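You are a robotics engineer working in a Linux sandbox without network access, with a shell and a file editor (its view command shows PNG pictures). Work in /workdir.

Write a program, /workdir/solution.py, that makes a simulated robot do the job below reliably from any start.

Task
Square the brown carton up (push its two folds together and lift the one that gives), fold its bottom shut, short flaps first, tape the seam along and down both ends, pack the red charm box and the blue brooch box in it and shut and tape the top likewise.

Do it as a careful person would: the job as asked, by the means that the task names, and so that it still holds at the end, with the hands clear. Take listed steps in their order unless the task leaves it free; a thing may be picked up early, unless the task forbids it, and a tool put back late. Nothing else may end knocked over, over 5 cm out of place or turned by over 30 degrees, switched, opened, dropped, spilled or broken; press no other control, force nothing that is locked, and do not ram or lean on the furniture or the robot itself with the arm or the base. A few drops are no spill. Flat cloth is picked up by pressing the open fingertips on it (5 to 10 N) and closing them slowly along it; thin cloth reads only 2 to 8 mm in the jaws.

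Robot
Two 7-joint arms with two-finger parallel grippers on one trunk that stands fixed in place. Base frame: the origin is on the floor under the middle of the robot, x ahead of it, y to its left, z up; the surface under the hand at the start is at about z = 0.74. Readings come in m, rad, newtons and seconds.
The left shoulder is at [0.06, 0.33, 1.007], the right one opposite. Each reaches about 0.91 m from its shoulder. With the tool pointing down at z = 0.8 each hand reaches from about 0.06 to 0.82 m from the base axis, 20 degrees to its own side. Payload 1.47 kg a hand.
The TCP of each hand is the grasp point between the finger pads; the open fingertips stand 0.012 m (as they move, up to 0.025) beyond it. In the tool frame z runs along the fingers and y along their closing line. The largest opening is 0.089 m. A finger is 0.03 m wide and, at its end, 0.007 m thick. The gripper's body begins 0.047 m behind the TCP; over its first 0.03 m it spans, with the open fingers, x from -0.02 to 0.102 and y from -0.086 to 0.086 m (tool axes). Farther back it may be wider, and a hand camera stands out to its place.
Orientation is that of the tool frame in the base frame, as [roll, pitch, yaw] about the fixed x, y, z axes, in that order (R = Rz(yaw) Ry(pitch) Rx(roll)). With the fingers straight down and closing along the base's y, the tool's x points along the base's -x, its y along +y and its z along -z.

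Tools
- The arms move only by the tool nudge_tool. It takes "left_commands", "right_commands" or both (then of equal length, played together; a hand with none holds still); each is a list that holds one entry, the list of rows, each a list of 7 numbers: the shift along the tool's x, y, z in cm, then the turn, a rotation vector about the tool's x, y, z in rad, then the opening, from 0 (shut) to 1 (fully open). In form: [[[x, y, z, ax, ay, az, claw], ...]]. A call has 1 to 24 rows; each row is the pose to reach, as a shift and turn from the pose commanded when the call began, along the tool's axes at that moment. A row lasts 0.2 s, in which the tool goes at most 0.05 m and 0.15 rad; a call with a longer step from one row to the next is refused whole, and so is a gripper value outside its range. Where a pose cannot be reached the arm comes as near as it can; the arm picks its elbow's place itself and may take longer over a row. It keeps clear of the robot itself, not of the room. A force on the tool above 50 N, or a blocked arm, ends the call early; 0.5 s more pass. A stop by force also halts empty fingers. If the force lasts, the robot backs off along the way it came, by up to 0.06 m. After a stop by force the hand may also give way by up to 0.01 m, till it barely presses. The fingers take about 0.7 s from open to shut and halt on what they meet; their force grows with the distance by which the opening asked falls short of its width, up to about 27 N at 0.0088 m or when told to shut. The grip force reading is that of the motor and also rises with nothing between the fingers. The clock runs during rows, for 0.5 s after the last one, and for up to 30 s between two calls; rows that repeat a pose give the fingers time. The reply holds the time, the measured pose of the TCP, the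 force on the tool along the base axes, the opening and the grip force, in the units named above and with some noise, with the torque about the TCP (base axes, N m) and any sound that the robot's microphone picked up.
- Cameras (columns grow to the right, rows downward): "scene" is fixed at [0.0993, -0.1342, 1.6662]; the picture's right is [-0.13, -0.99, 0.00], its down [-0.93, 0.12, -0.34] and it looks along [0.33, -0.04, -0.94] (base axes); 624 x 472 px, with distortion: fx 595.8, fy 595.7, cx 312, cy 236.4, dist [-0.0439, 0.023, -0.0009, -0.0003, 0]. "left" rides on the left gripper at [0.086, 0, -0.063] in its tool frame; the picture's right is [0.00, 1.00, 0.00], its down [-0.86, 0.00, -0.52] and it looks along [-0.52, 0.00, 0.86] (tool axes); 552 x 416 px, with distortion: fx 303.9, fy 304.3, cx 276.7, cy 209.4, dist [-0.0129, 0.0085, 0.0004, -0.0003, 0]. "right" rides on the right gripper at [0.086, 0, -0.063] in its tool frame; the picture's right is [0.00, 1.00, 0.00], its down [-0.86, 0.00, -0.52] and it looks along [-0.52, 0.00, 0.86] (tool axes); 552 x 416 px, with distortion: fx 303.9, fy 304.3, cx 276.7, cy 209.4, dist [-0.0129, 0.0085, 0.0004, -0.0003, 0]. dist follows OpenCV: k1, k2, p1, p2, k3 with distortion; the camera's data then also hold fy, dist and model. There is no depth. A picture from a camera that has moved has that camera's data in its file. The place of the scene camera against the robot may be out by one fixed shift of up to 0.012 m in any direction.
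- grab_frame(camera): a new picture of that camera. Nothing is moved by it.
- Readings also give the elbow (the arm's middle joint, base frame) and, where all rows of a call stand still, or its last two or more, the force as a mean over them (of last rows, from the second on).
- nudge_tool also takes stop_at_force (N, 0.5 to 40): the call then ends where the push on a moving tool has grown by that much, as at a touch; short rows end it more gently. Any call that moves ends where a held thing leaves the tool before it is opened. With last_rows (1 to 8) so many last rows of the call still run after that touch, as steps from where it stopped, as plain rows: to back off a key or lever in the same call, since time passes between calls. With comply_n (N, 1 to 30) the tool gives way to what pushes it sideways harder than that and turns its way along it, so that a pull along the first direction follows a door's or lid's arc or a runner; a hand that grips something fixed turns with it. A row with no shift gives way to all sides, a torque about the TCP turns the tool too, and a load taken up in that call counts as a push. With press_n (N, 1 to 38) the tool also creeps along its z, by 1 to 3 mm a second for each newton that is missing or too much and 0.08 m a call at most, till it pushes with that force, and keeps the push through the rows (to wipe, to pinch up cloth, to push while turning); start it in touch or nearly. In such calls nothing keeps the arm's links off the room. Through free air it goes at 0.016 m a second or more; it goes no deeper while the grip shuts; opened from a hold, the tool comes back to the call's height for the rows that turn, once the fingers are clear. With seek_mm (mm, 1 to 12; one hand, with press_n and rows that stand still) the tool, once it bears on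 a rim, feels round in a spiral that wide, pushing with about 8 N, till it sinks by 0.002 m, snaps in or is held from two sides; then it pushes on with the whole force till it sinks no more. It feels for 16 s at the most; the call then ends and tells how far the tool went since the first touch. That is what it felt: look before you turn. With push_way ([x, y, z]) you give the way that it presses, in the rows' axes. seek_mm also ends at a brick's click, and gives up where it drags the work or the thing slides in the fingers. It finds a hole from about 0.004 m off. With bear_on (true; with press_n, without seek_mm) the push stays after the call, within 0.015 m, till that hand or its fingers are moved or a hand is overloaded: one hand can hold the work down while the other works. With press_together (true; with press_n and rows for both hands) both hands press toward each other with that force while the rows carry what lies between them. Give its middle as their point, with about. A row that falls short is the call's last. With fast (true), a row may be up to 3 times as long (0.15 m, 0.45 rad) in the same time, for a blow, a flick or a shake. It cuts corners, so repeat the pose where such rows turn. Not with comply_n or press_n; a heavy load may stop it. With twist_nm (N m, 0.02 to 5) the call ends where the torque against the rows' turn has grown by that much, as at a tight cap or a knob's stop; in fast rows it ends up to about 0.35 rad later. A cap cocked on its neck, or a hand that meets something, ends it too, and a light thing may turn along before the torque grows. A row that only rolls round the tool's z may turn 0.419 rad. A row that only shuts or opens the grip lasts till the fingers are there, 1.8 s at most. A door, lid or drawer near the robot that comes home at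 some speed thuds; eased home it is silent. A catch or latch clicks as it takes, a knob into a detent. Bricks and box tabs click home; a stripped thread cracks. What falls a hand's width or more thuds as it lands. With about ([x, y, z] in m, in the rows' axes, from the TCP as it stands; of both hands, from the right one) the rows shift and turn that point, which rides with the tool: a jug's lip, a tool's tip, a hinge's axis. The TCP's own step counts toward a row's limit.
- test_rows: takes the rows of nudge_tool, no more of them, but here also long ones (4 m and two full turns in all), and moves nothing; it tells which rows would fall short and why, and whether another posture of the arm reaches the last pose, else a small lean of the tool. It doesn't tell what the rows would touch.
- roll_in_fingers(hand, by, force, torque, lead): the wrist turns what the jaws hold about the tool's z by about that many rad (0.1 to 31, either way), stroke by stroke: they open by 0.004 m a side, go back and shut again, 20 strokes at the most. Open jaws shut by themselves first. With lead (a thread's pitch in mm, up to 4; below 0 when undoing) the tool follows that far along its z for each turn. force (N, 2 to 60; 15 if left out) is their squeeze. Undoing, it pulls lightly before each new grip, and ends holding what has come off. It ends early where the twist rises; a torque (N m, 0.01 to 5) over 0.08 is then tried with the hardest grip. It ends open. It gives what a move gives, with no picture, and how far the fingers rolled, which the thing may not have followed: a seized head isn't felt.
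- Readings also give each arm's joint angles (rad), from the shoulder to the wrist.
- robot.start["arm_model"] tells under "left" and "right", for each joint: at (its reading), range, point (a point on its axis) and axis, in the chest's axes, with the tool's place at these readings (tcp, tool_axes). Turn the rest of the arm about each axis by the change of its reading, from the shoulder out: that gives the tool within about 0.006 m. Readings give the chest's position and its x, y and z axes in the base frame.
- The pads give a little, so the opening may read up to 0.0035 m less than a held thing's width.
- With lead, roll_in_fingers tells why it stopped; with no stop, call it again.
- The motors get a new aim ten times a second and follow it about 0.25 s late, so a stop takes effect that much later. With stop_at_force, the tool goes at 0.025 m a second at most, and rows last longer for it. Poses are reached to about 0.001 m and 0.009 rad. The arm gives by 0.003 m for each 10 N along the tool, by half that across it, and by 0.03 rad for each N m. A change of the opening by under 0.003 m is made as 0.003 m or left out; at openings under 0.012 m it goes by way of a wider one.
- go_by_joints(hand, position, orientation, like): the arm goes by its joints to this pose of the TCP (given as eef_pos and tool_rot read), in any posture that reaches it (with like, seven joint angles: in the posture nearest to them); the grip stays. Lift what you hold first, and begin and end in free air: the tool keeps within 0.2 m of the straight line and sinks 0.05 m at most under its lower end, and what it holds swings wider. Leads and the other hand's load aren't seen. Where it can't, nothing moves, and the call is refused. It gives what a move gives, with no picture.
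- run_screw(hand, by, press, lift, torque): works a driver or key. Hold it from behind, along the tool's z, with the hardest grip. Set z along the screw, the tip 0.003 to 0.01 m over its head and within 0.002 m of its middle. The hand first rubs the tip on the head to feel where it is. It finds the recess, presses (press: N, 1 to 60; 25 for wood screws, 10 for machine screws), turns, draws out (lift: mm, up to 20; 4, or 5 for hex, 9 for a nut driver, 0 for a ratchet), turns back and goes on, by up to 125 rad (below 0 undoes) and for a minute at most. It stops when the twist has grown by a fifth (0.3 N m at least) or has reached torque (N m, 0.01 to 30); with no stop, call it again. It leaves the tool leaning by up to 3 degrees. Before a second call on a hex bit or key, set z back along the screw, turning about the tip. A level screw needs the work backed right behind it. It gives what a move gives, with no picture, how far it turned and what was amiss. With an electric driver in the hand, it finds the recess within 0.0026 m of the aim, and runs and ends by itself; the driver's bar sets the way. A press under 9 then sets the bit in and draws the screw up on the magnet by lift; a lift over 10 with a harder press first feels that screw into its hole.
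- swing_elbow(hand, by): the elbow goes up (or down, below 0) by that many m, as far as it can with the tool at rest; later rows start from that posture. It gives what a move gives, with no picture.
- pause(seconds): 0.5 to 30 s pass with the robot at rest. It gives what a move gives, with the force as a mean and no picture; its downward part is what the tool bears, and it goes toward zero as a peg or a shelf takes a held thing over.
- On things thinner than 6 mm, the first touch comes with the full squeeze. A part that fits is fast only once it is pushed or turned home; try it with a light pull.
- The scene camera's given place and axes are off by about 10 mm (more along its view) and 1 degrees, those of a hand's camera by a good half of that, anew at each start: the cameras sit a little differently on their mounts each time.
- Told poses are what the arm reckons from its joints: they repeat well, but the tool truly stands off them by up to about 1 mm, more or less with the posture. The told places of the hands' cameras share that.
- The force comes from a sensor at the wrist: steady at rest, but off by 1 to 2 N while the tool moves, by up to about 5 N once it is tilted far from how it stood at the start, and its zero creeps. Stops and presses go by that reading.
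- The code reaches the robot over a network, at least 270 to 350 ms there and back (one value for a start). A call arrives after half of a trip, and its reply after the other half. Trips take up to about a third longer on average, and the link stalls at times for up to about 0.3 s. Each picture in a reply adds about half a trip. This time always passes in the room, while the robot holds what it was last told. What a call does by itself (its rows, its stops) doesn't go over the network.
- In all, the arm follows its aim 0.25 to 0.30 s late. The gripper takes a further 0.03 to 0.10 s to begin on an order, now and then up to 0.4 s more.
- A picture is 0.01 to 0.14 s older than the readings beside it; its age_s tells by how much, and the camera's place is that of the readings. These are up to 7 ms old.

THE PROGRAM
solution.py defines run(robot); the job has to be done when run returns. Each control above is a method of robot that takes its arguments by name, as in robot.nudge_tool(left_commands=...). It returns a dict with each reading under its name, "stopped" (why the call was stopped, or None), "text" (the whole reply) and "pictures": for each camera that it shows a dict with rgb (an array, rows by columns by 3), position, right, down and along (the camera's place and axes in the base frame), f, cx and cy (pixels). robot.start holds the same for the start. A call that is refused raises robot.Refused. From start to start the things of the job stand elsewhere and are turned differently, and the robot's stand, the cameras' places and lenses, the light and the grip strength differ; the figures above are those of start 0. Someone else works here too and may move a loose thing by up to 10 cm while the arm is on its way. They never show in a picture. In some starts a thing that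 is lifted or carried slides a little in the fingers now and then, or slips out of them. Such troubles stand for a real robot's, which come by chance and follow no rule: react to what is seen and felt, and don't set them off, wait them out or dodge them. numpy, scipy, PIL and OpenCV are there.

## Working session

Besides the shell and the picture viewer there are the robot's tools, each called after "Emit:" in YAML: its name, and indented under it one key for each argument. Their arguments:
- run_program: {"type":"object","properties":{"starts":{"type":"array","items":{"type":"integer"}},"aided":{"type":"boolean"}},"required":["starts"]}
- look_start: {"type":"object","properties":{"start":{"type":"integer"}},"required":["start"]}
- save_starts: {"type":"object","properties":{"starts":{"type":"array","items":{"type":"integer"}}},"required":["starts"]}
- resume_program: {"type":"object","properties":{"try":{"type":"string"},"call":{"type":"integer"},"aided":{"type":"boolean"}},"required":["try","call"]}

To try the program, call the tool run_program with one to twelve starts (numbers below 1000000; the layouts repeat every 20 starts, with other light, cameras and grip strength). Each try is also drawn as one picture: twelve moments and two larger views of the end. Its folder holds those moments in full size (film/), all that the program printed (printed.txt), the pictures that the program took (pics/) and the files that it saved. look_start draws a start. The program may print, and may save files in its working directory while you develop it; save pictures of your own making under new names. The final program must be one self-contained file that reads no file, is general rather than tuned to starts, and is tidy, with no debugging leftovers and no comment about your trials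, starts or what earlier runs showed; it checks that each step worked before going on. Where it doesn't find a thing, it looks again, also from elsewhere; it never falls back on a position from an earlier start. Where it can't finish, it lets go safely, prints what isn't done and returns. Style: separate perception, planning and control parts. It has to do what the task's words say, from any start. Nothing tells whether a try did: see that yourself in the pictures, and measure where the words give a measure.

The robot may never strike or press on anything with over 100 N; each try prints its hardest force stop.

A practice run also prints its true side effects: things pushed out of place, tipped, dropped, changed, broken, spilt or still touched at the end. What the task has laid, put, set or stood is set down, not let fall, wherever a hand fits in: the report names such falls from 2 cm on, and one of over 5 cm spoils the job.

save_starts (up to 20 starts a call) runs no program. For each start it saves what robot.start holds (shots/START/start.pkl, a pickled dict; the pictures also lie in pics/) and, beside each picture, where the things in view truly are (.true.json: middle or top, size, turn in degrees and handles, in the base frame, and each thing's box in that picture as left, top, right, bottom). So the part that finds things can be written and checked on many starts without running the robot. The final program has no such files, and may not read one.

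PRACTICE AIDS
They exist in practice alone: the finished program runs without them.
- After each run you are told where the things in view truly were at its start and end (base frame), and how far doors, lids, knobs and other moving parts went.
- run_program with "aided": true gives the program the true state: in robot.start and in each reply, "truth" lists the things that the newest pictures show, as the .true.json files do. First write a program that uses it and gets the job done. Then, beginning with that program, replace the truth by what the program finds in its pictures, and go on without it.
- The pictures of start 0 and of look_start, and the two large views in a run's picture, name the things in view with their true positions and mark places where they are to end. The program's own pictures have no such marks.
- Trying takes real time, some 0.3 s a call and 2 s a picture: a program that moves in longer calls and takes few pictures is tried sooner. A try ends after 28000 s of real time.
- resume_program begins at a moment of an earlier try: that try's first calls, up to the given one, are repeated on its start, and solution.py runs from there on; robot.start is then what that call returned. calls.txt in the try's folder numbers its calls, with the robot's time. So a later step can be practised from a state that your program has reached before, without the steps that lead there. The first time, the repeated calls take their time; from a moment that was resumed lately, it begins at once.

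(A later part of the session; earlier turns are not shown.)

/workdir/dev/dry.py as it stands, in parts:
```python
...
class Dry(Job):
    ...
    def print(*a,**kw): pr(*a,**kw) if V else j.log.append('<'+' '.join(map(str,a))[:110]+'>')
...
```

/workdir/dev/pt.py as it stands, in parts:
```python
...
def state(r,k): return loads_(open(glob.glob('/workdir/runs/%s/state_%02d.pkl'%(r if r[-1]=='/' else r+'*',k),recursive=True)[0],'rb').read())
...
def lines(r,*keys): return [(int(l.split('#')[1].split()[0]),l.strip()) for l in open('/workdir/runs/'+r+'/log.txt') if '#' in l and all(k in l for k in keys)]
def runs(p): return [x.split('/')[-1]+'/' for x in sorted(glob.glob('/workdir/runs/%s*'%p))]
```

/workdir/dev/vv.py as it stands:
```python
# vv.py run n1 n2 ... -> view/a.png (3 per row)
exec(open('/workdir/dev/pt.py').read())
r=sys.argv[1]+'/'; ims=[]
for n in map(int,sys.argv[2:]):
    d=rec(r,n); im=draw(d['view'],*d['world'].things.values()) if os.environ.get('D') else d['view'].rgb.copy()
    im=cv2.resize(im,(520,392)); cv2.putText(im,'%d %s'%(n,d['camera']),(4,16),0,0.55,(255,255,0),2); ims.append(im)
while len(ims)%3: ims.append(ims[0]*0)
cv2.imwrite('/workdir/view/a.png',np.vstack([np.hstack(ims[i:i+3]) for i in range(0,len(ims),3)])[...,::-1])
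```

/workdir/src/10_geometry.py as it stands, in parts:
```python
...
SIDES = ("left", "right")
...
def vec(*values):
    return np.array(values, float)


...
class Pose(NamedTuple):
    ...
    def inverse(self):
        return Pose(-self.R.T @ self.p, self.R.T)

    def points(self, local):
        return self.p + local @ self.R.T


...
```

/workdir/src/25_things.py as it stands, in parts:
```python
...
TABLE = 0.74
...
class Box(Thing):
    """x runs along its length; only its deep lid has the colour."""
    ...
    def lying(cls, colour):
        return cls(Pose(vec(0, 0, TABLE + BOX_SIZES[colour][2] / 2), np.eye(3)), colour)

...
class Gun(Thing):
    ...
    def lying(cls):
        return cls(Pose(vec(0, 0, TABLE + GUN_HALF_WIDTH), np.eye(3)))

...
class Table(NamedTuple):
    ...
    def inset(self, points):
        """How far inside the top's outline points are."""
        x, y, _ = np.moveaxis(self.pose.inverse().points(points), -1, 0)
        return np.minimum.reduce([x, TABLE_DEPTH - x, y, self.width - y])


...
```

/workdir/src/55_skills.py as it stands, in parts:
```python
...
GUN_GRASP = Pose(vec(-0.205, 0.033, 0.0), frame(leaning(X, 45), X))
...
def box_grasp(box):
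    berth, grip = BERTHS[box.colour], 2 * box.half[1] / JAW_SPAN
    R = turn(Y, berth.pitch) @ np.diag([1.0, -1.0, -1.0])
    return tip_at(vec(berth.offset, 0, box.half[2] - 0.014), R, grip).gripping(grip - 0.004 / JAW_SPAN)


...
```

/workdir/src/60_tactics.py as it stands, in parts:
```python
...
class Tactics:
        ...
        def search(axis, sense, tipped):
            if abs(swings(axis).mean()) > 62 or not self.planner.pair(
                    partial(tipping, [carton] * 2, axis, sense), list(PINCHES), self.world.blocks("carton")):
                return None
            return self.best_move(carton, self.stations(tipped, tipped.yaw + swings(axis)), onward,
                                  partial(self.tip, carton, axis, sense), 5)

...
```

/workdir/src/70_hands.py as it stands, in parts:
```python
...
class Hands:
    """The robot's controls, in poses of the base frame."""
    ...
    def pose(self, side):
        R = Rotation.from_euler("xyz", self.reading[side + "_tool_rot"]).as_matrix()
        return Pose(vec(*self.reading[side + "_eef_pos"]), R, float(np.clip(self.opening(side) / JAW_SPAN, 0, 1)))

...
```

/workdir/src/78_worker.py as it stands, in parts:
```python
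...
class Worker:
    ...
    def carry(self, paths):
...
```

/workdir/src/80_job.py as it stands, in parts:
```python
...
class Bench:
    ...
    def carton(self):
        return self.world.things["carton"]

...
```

View /workdir/view/a.png

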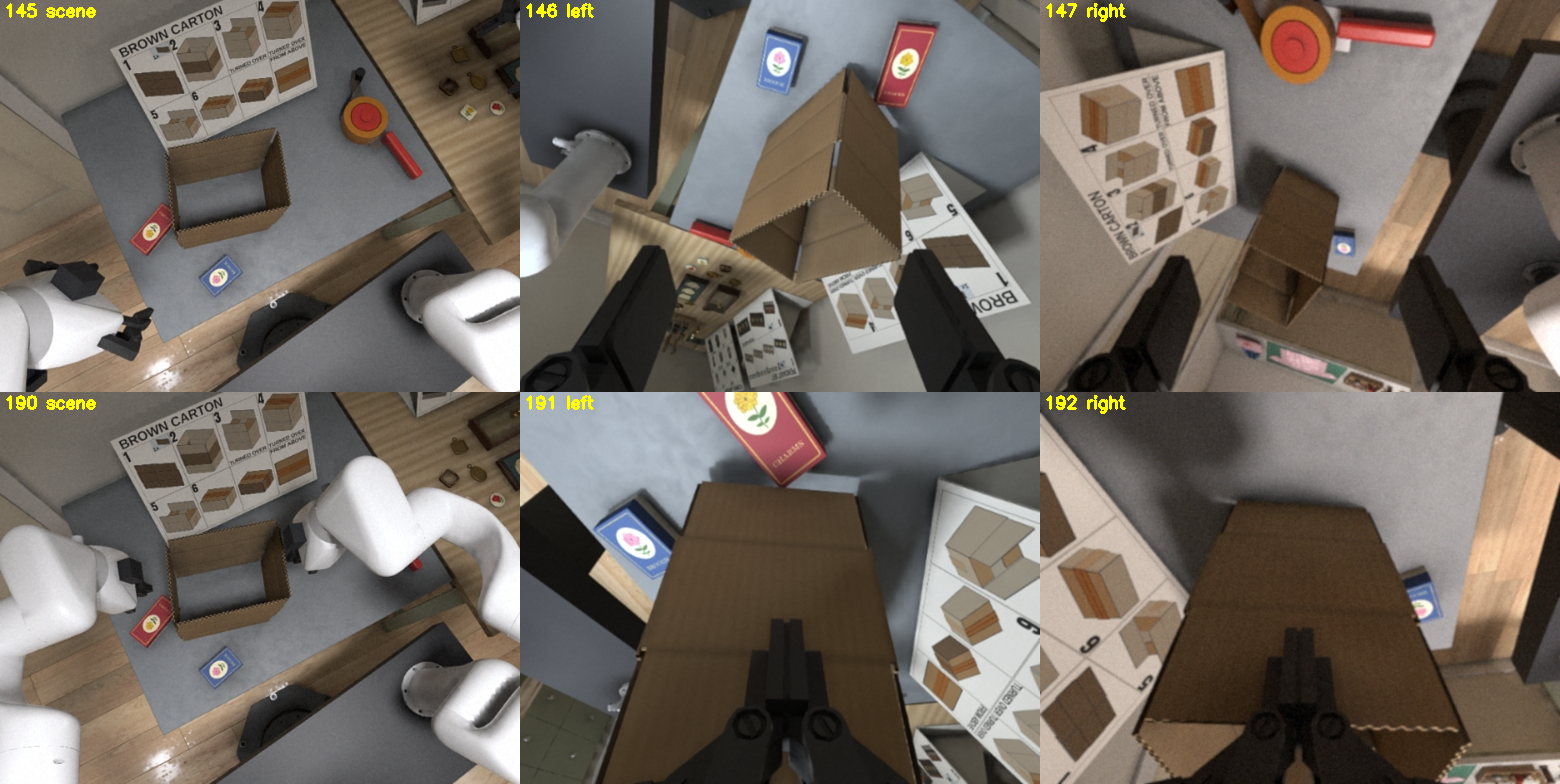

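```bash
cd /workdir; export OMP_NUM_THREADS=1 OPENBLAS_NUM_THREADS=1; python3 dev/vv.py 062_start52 201 214 215 223 239 240; cat src/25_things.py
```

```text
# ======================================================================================
# Models of the things
# ======================================================================================

TABLE = 0.74
BOARD = 0.0035
HALF_LENGTH, HALF_WIDTH = 0.105, 0.075
LONG_HINGE, SHORT_HINGE, FLAP = 0.0504, 0.0464, 0.0766
BOTTOM, TOP = -1, 1
FLAT_SKEW = 2.0
ROLLER, ROLL_CENTRE, ROLL_RADIUS, GUN_HALF_WIDTH = 0.012, vec(-0.105, 0.058, 0.0), 0.055, 0.029
HANDLE_LOW, HANDLE_HIGH = vec(-0.295, 0.022, -0.016), vec(-0.175, 0.044, 0.016)
BOX_SIZES = {"red": vec(0.120, 0.052, 0.030), "blue": vec(0.085, 0.055, 0.034)}
LEAFLET_SIZE = vec(0.195, 0.42, 0.265)
TABLE_DEPTH = 0.62


class Solid(NamedTuple):
    """A convex body of one colour."""
    vertices: np.ndarray
    colour: str


class Mark(NamedTuple):
    """Level points about a thing's middle that show a colour or, with a negative weight, do not."""
    colour: str
    z: float
    points: np.ndarray
    weight: float


def rectangle(half_x, half_y, count=6):
    t = np.linspace(-1, 1, count, endpoint=False)
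    side = np.c_[t, np.ones(count)]
    return np.r_[side, -side, side[:, ::-1] * (1, -1), side[:, ::-1] * (-1, 1)] * (half_x, half_y)


def circle(centre, radius, count=24):
    angles = np.arange(count) * 360 / count
    return centre + radius * np.c_[cos(angles), sin(angles), np.zeros(count)]


@dataclass(frozen=True)
class Thing:
    """Something that lies on the table."""
    pose: Pose

    @property
    def yaw(self):
        return bearing(self.pose.R[:, 0])

    def moved(self, dx, dy, by):
        return replace(self, pose=Pose(self.pose.p + vec(dx, dy, 0), turn(UP, by) @ self.pose.R))

    def placed(self, spot, yaw):
        return self.moved(*(spot[:2] - self.pose.p[:2]), yaw - self.yaw)

    def varied(self, x):
        """The thing with the changes that a fit may make; doubts() gives their likely sizes."""
        return self.moved(*x[:3])

    def doubts(self):
        return vec(0.02, 0.02, 8.0)

    def upsets(self):
        """The other ways in which it may have come to rest after a fall or a knock."""
        return []

    def distance(self, other):
        """How far apart two places of the thing are, with a turn counted at an arm of 0.15 m."""
        return norm(self.pose.p[:2] - other.pose.p[:2]) + 0.15 * np.radians(abs(wrap(self.yaw - other.yaw)))


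@dataclass(frozen=True)
class Box(Thing):
    """x runs along its length; only its deep lid has the colour."""
    colour: str = "red"

    @classmethod
    def lying(cls, colour):
        return cls(Pose(vec(0, 0, TABLE + BOX_SIZES[colour][2] / 2), np.eye(3)), colour)

    @property
    def name(self):
        return self.colour + " box"

    @property
    def half(self):
        return BOX_SIZES[self.colour] / 2

    def blocks(self):
        return [Block(self.pose.p, self.pose.R, self.half)]

    def solids(self):
        lid = Block.between(-self.half * (1, 1, 0.2), self.half, self.pose)
        return [Solid(lid.corners(), self.colour)]

    def marks(self):
        z = self.pose.p[2] + self.half[2]
        return [Mark(self.colour, z, rectangle(*self.half[:2] - 0.006), 1.0),
                Mark(self.colour, z, rectangle(*self.half[:2] + 0.012), -0.5)]


@dataclass(frozen=True)
class Gun(Thing):
    """The origin is the middle of the roller; x points to the nose, y to the roll, z along the roller."""
    name = "tape gun"
    SPHERES = np.array([(-0.008, 0.006, 0, 0.030), (-0.045, 0.022, 0, 0.034)]
                       + [(*centre, 0.036) for centre in circle(ROLL_CENTRE, 0.027, 6)]
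                       + [(x, 0.033, 0, 0.021) for x in (-0.185, -0.22, -0.255, -0.285)])

    @classmethod
    def lying(cls):
        return cls(Pose(vec(0, 0, TABLE + GUN_HALF_WIDTH), np.eye(3)))

    @property
    def upper_side(self):
        """Which end of the roller is up, or 0 while it stands."""
        return int(np.round(self.pose.R[2, 2]))

    def lies_like(self, other):
        return self.upper_side == other.upper_side and self.distance(other) < 0.04

    def upsets(self):
        """On either side, on its roller and on its roll."""
        rests = ((0, 0, GUN_HALF_WIDTH), (180, 0, GUN_HALF_WIDTH), (90, -6.6, ROLLER), (-90, -21, 0.147))
        return [Gun(Pose(at_height(self.pose.p, TABLE + z), turn(UP, self.yaw) @ turn(Y, pitch) @ turn(X, roll)))
                for roll, pitch, z in rests]

    def skin(self):
        return np.concatenate([block.corners() for block in self.blocks()])

    def tilted(self, axis, by):
        """The same, turned about one of its own axes, round the edge that stays on the table."""
        R = turn(self.pose.R @ axis, by)
        pivot = min(self.skin(), key=lambda corner: R[2] @ corner)
        return Gun(Pose(pivot + R @ (self.pose.p - pivot), R @ self.pose.R))

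    def blocks(self):
        z = GUN_HALF_WIDTH
        roll = [Block(self.pose.points(ROLL_CENTRE), self.pose.R @ turn(UP, a), vec(0.053, 0.022, z))
                for a in (0, 45, 90, 135)]
        return roll + [Block.between((-0.295, 0.021, -z), (-0.16, 0.046, 0.017), self.pose),
                       Block.between((-0.07, -0.012, -z), (0.012, 0.04, z), self.pose)]

    def solids(self):
        def disc(radius, low, high):
            return self.pose.points(np.concatenate([circle(ROLL_CENTRE + UP * z, radius) for z in (low, high)]))
        return [Solid(disc(ROLL_RADIUS, -0.024, 0.024), "orange"), Solid(disc(0.037, 0.024, 0.025), "red"),
                Solid(Block.between(HANDLE_LOW, HANDLE_HIGH, self.pose).corners(), "red")]

    def marks(self):
        def mark(colour, local, above, weight):
            points = local @ self.pose.R.T @ turn(UP, self.yaw)
            return Mark(colour, self.pose.p[2] + points[:, 2].mean() + above, points[:, :2], weight)

        handle = mark("red", np.linspace((-0.285, 0.033, 0), (-0.185, 0.033, 0), 12), 0.012, 0.4)
        if not self.upper_side:
            return [handle, mark("orange", ROLL_CENTRE + rectangle(0.03, 0.014) @ (X, UP), 0.045, 0.6)]
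        return [handle, mark("orange", circle(ROLL_CENTRE, 0.046), 0.024, 0.4),
                mark("red", circle(ROLL_CENTRE, 0.028), 0.024, 0.2)]


@dataclass(frozen=True)
class Carton(Thing):
    """x runs along the seam and z toward the top flaps; the origin is the middle of the tube.

    skew is the angle between its walls. flaps holds, for the bottom and for the top, how far the
    short flaps at -x and +x and the long flaps at -y and +y are folded in; taped holds the ends that are sealed.
    """
    skew: float = 90.0
    flaps: dict = field(default_factory=lambda: {BOTTOM: np.zeros(4), TOP: np.zeros(4)})
    taped: tuple = ()
    name = "carton"

    @classmethod
    def flat(cls):
        return cls(Pose(np.zeros(3), frame(vec(0, 1, 0), vec(1, 0, 0))), FLAT_SKEW).settled()

    @property
    def upper_end(self):
        """Which end is up, or 0 while it lies on a wall."""
        return int(np.round(self.pose.R[2, 2]))

    @property
    def yaw(self):
        axes = self.pose.R
        return bearing(axes[:, 0] if abs(axes[2, 0]) < 0.7 else axes[:, 1])

    @property
    def short_flaps(self):
        return self.flaps[self.upper_end][:2]

    @property
    def long_flaps(self):
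        return self.flaps[self.upper_end][2:]

    @property
    def floor_height(self):
        return self.pose.p[2] - SHORT_HINGE

    @property
    def lid_height(self):
        return self.pose.p[2] + LONG_HINGE + BOARD

    def panels(self):
        """Corners of the four walls and the eight flaps."""
        along, across = vec(1, 0, 0), vec(cos(self.skew), -sin(self.skew), 0)
        panels = []
        for index, (middle, edge, hinge) in enumerate(((-along * HALF_LENGTH, across * HALF_WIDTH, SHORT_HINGE),
                                                       (along * HALF_LENGTH, -across * HALF_WIDTH, SHORT_HINGE),
                                                       (across * HALF_WIDTH, along * HALF_LENGTH, LONG_HINGE),
                                                       (-across * HALF_WIDTH, -along * HALF_LENGTH, LONG_HINGE))):
            out = unit(np.cross(edge, UP))
            panels.append(middle + out * BOARD / 2 + CUBE @ np.array([edge, out * BOARD / 2, UP * hinge]))
            for end, angles in self.flaps.items():
                tipward = end * UP * cos(angles[index]) - out * sin(angles[index])
                face = end * UP * sin(angles[index]) + out * cos(angles[index])
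                halves = np.array([edge - unit(edge) * 0.002, face * BOARD / 2, tipward * FLAP / 2])
                panels.append(middle + end * UP * hinge + halves[1] + halves[2] + CUBE @ halves)
        return self.pose.points(np.array(panels))

    def skin(self):
        """Points all over its panels."""
        a, b = np.meshgrid(np.linspace(0, 1, 6), np.linspace(0, 1, 3))
        corners = self.panels()[:, None, :, :]
        first = corners[..., 0, :]
        return (first + a.reshape(-1, 1) * (corners[..., 4, :] - first)
                + b.reshape(-1, 1) * (corners[..., 1, :] - first)).reshape(-1, 3)

    def settled(self):
        """The same, resting on the table with the face that is lowest."""
        normals = np.array([Y, UP, vec(sin(self.skew), cos(self.skew), 0)]) @ self.pose.R.T
        upward = max([*normals, *-normals], key=lambda normal: normal[2])
        level = replace(self, pose=Pose(self.pose.p, swing_onto(upward, UP) @ self.pose.R))
        return replace(level, pose=level.pose.shifted(UP * (TABLE - level.panels()[..., 2].min())))

    def opened(self, skew):
        """The same at another skew, with the wall that it lies on where it is."""
        by = self.pose.R[:, 0] * HALF_WIDTH * (cos(skew) - cos(self.skew))
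        return replace(self, skew=skew, pose=self.pose.shifted(by)).settled()

    def folded(self, short=None, long=None):
        """The same with the upper end's short or long flaps at an angle."""
        angles = self.flaps[self.upper_end].copy()
        for which, angle in ((slice(0, 2), short), (slice(2, 4), long)):
            if angle is not None:
                angles[which] = angle
        return replace(self, flaps={**self.flaps, self.upper_end: angles})

    def sealed(self):
        return replace(self.folded(90, 90), taped=(*self.taped, self.upper_end))

    def tipped(self, axis, by):
        """The same, turned about a level axis, with its lowest point on the table."""
        turned = replace(self, pose=Pose(self.pose.p, turn(axis, by) @ self.pose.R))
        return replace(turned, pose=turned.pose.shifted(UP * (TABLE - turned.panels()[..., 2].min())))

    def upsets(self):
        return [self.tipped(axis, by).settled() for axis in self.pose.R.T[:2] for by in (90, -90) if self.upper_end]

    def level_box(self):
        """Its bounds about its middle, in level axes that turn with its yaw."""
        level = Pose(at_height(self.pose.p, 0), turn(UP, self.yaw))
        corners = level.inverse().points(self.panels().reshape(-1, 3))
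        return corners.min(0), corners.max(0), level

    def blocks(self):
        return [Block.between(*self.level_box())]

    def solids(self):
        return [Solid(corners, "tan") for corners in self.panels()]

    def marks(self):
        low, high, _ = self.level_box()
        middle, half = (low + high)[:2] / 2, (high - low)[:2] / 2
        top = high[2]
        if self.upper_end:
            top = self.lid_height if self.long_flaps.min() > 30 else top - 0.005
        return [Mark("tan", top, middle + rectangle(*half - 0.008)[np.abs(rectangle(1, 1)[:, 1]) > 0.6], 0.6),
                Mark("tan", TABLE + 0.007, middle + rectangle(*half - 0.008), 0.4),
                Mark("tan", top, middle + rectangle(*half + 0.012), -0.6)]

    def varied(self, x):
        carton = replace(self.moved(*x[:3]), skew=self.skew + x[3])
        if self.upper_end:
            return replace(carton, flaps={**self.flaps, self.upper_end: self.flaps[self.upper_end] + x[4:]})
        return carton.settled()

    def doubts(self):
        flaps = []
        if self.upper_end:
            covered = self.long_flaps.max() > 30
            flaps = np.repeat((0.01 if covered else 4.0, 0.01 if self.upper_end in self.taped else 4.0), 2)
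        return np.r_[super().doubts(), 0.01 if self.skew < 5 else 1.0 if self.taped else 4.0, flaps]


class Table(NamedTuple):
    """x runs from the near edge away from the robot, y from the right edge to the left."""
    pose: Pose
    width: float

    def inset(self, points):
        """How far inside the top's outline points are."""
        x, y, _ = np.moveaxis(self.pose.inverse().points(points), -1, 0)
        return np.minimum.reduce([x, TABLE_DEPTH - x, y, self.width - y])


ROBOT_STAND = [Block.between((-0.3, -0.6, 0.0), (0.17, 0.6, TABLE)), Block.between((-0.3, -0.12, 0.0), (-0.04, 0.12, 2.0))]


UNSEEN_ROOM = ROBOT_STAND + [Block.between((0.2, -1.2, 0.0), (1.3, 1.2, 0.86)),
                             Block.between((0.57, -1.2, 0.0), (1.3, 1.2, 1.03))]


class World:
    """The table, what stands around it, and by name the things that lie on it."""

    def __init__(self, table, leaflet):
        self.table, self.things = table, {}
        wall = (TABLE_DEPTH, -2, 0), (2, 2, 3)
        next_table = (-0.15, -2, 0), (1, -0.09, TABLE + 0.06)
        next_leaflet = (0.36, -2, 0), (1, -0.13, TABLE + 0.3)
        self.fixtures = ROBOT_STAND + leaflet + [Block.between(*span, table.pose) for span in (wall, next_table, next_leaflet)]

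    def having(self, thing):
        """The same world with a thing at another place."""
        world = copy(self)
        world.things = {**self.things, thing.name: thing}
        return world

    @property
    def middle(self):
        """The middle of the free part of the table."""
        return self.table.pose.points(vec(0.2, self.table.width / 2, TABLE))

    @property
    def boxes(self):
        return [thing for thing in self.things.values() if isinstance(thing, Box)]

    def blocks(self, *but):
        return self.fixtures + [block for name, thing in self.things.items() if name not in but for block in thing.blocks()]

    def room(self, points, *but):
        """How far clouds of points are from the nearest obstacle."""
        return np.minimum.reduce([block.distance(points).min(-1) for block in self.blocks(*but)])
```

View /workdir/view/a.png

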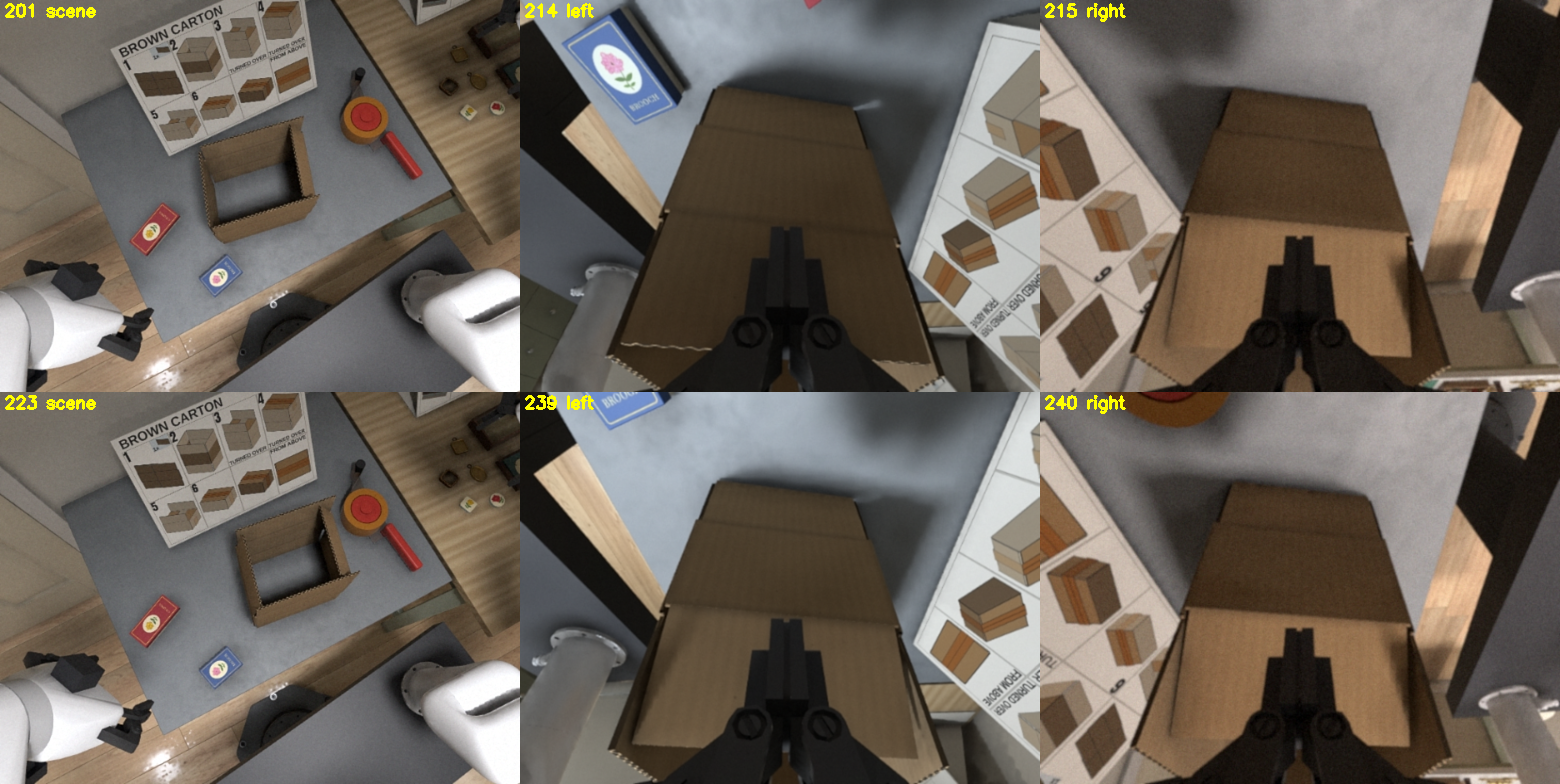

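```bash
cd /workdir; export OMP_NUM_THREADS=1 OPENBLAS_NUM_THREADS=1; cat src/50_motion_planning.py | sed -n 95,170p; cat > dev/loads.py <<'E'
exec(open('/workdir/dev/pt.py').read())
import re
E=[]
for r in runs(sys.argv[1]):
    S=state(r,1); H=Hands(type('F',(),{'start':{**S['extra'],**{s+k:v for s in SIDES for k,v in(('_tool_rot',[0,0,0]),('_eef_pos',[0,0,0]),('_opening',0))}}}))
    table=S['job']['world'].table
    Q={int(w[0]):(w[1],np.array(w[2:],float)) for w in map(str.split,open('runs/'+r+'q.txt'))}
    L=lines(r,''); out=[]
    for i,(n,l) in enumerate(L):
        m=re.search(r"at carton.*(45|55), .*-> (\S+) ",l)
        if m:
            s=next(x for _,x in L[i:] if ' see ' in x and ' sk' in x and _>n+8); d=vec(*map(float,s.split()[2].split(',')))-vec(*map(float,m[2].split(','))); E.append(np.hypot(*d[:2]))
        m=re.search(r"at (red box|blue box|tape gun) cost \S+ \{'(.)'",l)
        if not m: continue
        side={'l':'left','r':'right'}[m[2]]; o=11*(side=='right')
        k=next(k for k in range(n+1,n+30) if k in Q and Q[k][0]=='go_by_joints'); qs=[Q[max(j for j in Q if j<k)][1][o:o+7]]
        while k not in Q or Q[k][0]!='grab_frame':
            if k in Q: qs.append(Q[k][1][o:o+7])
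            k+=1
        g=GUN_GRASP if m[1]=='tape gun' else box_grasp(Box.lying(m[1].split()[0]))
        P=[H.arms[side].pose(a+(b-a)*t).carry(g.inverse()) for a,b in zip(qs,qs[1:]) for t in (0,.5,1)]
        c=np.array([p.points(vec(-.13,.04,0)*(m[1]=='tape gun')) for p in P])
        out.append('%s t%.0f h%.0f i%.0f'%(m[1][0],max(np.degrees(np.arccos(p.R[2,2].clip(-1,1))) for p in P),(c[:,2].max()-TABLE)*100,table.inset(c).min()*100))
    print(r[9:-1],' | '.join(out))
print(np.sort(E).round(0))
E
python3 dev/loads.py 062
```

```text
                + 2 * np.maximum(0, 0.9 - postures[..., 3].min(1))
                + 0.5 * np.maximum(0, haste.max(1, initial=0) - 1.5)
                + 30 * np.maximum(0, 0.02 - room))
        if near is not None:
            cost += 0.06 * norm(postures[:, 0] - near)
        return [Track(choices[index[i]], stages, postures[i], centres[i], radii, cost[i])
                for i in np.argsort(cost) if room[i] > 0]

    def pair(self, skill, variants, blocks, work=(), depth=12):
        """The cheapest tracks, by side, for a skill whose two roles the arms share; None if there are none."""
        pairs = []
        for role in (1, -1):
            left = self.tracks("left", skill, [(role, *v) for v in variants], blocks, work)
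            right = left and self.tracks("right", skill, [(-role, *v) for v in variants], blocks, work)
            pairs += itertools.product(left[:depth], right[:depth])
        for a, b in sorted(pairs, key=lambda two: two[0].cost + two[1].cost):
            if a.gap(b) > 0.004:
                return {"left": a, "right": b}
        return None

    def route(self, side, start, goal, hand, blocks, other_hull, allowed=None):
        """Postures that lead from start to goal by straight joint moves; None if there is no way."""
        arm = self.arms[side]

        def room(q):
            centres, radii = arm.hull(q, hand)
            moving, sizes = centres[..., Arm.TRUNK:, :], radii[Arm.TRUNK:]
            gaps = np.minimum(block_gaps(moving, sizes, blocks), moving[..., 2] - sizes - TABLE).min(-1)
            gaps = np.minimum(gaps, sphere_gap(moving, sizes, *other_hull))
            gaps = np.minimum(gaps, self_gap(centres, radii) + ROUTE_MARGIN)
            return gaps if allowed is None else np.where(allowed(arm.forward(q)[1]), gaps, -1.0)

        if sphere_gap(*arm.hull(goal, hand), *other_hull) < 0:
            return None
        ends = [(end, room(end) - 0.004) for end in (start, goal)]

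        def free(a, b, samples):
            q = a[..., None, :] + (b - a)[..., None, :] * np.linspace(0, 1, samples)[:, None]
            needed = np.minimum.reduce([least + 0.025 * norm(q - end) for end, least in ends])
            return (room(q) >= np.minimum(needed, ROUTE_MARGIN)).all(-1)

        def first_free(routes):
            routes.sort(key=lambda r: norm(np.diff([start, *r], axis=0)).sum())
            for r in routes[:12]:
                if all(free(a, b, 48) for a, b in zip([start, *r], r)):
                    return r
            return None

        found = first_free([[goal]])
        for spread in (0.25, 0.5, 0.9):
            if found:
                break
            share = self.random.uniform(size=(2, 160, 1))
            vias = start + (goal - start) * share[0]
            vias[:, :6] += 0.6 * share[1] * (arm.REST - vias)[:, :6]
            vias = arm.within_limits(vias + spread * self.random.normal(size=vias.shape) * (arm.SPREAD + 0.2))
            vias = vias[(room(vias) > ROUTE_MARGIN) & (arm.leeway(vias) > 0.12)]
            out, back = free(start, vias, 14), free(goal, vias, 14)
            found = first_free([[via, goal] for via in vias[out & back]])
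            if not found and out.any() and back.any():
                a, b = map(np.array, zip(*itertools.product(vias[out][:16], vias[back][:16])))
                linked = free(a, b, 14)
                found = first_free([[x, y, goal] for x, y in zip(a[linked], b[linked])])
        return found


def camera_pose(eye, target, roll, grip=1.0):
    """The tool pose for a picture from eye toward target; with no roll the picture's top is ahead."""
    axes = frame(target - eye, vec(0.0, -1.0, 0.0)) @ turn(UP, roll)
    return Pose(eye, axes).carry(CAMERA_MOUNT.inverse()).gripping(grip)


42 t t90 h76 i7 | r t40 h44 i8 | r t23 h39 i6 | b t36 h39 i10 | t t90 h41 i6
44 t t90 h31 i3 | r t19 h37 i12 | b t20 h24 i16 | t t90 h32 i3
45 t t90 h32 i10 | r t10 h28 i7 | b t21 h26 i10 | t t90 h54 i6
46 t t90 h38 i4 | r t14 h36 i10 | b t30 h39 i11 | t t90 h49 i2
47 t t90 h31 i6 | r t11 h26 i8 | b t12 h27 i6 | t t90 h49 i4
48 t t91 h48 i10 | r t19 h29 i2 | b t19 h36 i8 | t t90 h30 i10
50 t t91 h63 i10 | r t42 h44 i7 | r t14 h25 i6 | b t31 h38 i9 | t t98 h59 i10
52 t t90 h59 i0 | r t9 h36 i9 | b t28 h27 i7 | t t91 h46 i10
53 t t90 h39 i2 | r t21 h34 i9 | b t40 h41 i7 | t t90 h26 i5
55 t t90 h59 i10 | r t10 h31 i9 | b t33 h37 i5 | t t94 h41 i10
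60 t t90 h52 i7 | r t13 h31 i11 | b t19 h31 i12 | t t90 h49 i10
61 t t61 h39 i-3 | t t90 h31 i5 | r t20 h25 i-13 | b t22 h25 i-5 | t t91 h54 i10
[ 1.  1.  1.  1.  1.  1.  1.  1.  1.  1.  1.  1.  1.  1.  1.  1.  1.  2.  2.  2.  2.  2.  2.  2.  2.  3.  3.  3.  3.  3.  3.  3.  3.  4.  4. 20.]
```

```bash
cd /workdir; wc -l src/*.py; ls; ls dev
```

```text
   160 src/10_geometry.py
   128 src/20_robot_model.py
   348 src/25_things.py
   171 src/30_views.py
   256 src/35_finding.py
    76 src/40_watching.py
   166 src/50_motion_planning.py
   281 src/55_skills.py
   285 src/60_tactics.py
   136 src/70_hands.py
    65 src/75_mover.py
   135 src/78_worker.py
    51 src/79_taper.py
   408 src/80_job.py
     2 src/90_run.py
  2668 total
bak
dev
exp
pics
runs
shots
solution.py
src
start0
view
am.py
bk.py
cam.py
dry.py
e1.py
e10.py
e11.py
e12.py
e13.py
e14.py
e15.py
e16.py
e17.py
e18.py
e19.py
e2.py
e20.py
e21.py
e22.py
e23.py
e24.py
e25.py
e3.py
e4.py
e5.py
e6.py
e7.py
e8.py
e9.py
ed.py
harness.py
kin.py
ld.py
lib0.py
loads.py
mk.py
pk.py
pt.py
qq.py
sheet.py
sq.py
survey_job.py
t_find.py
t_plan.py
t_prof.py
unroll.py
vv.py
wl.py
worlds.pkl
```

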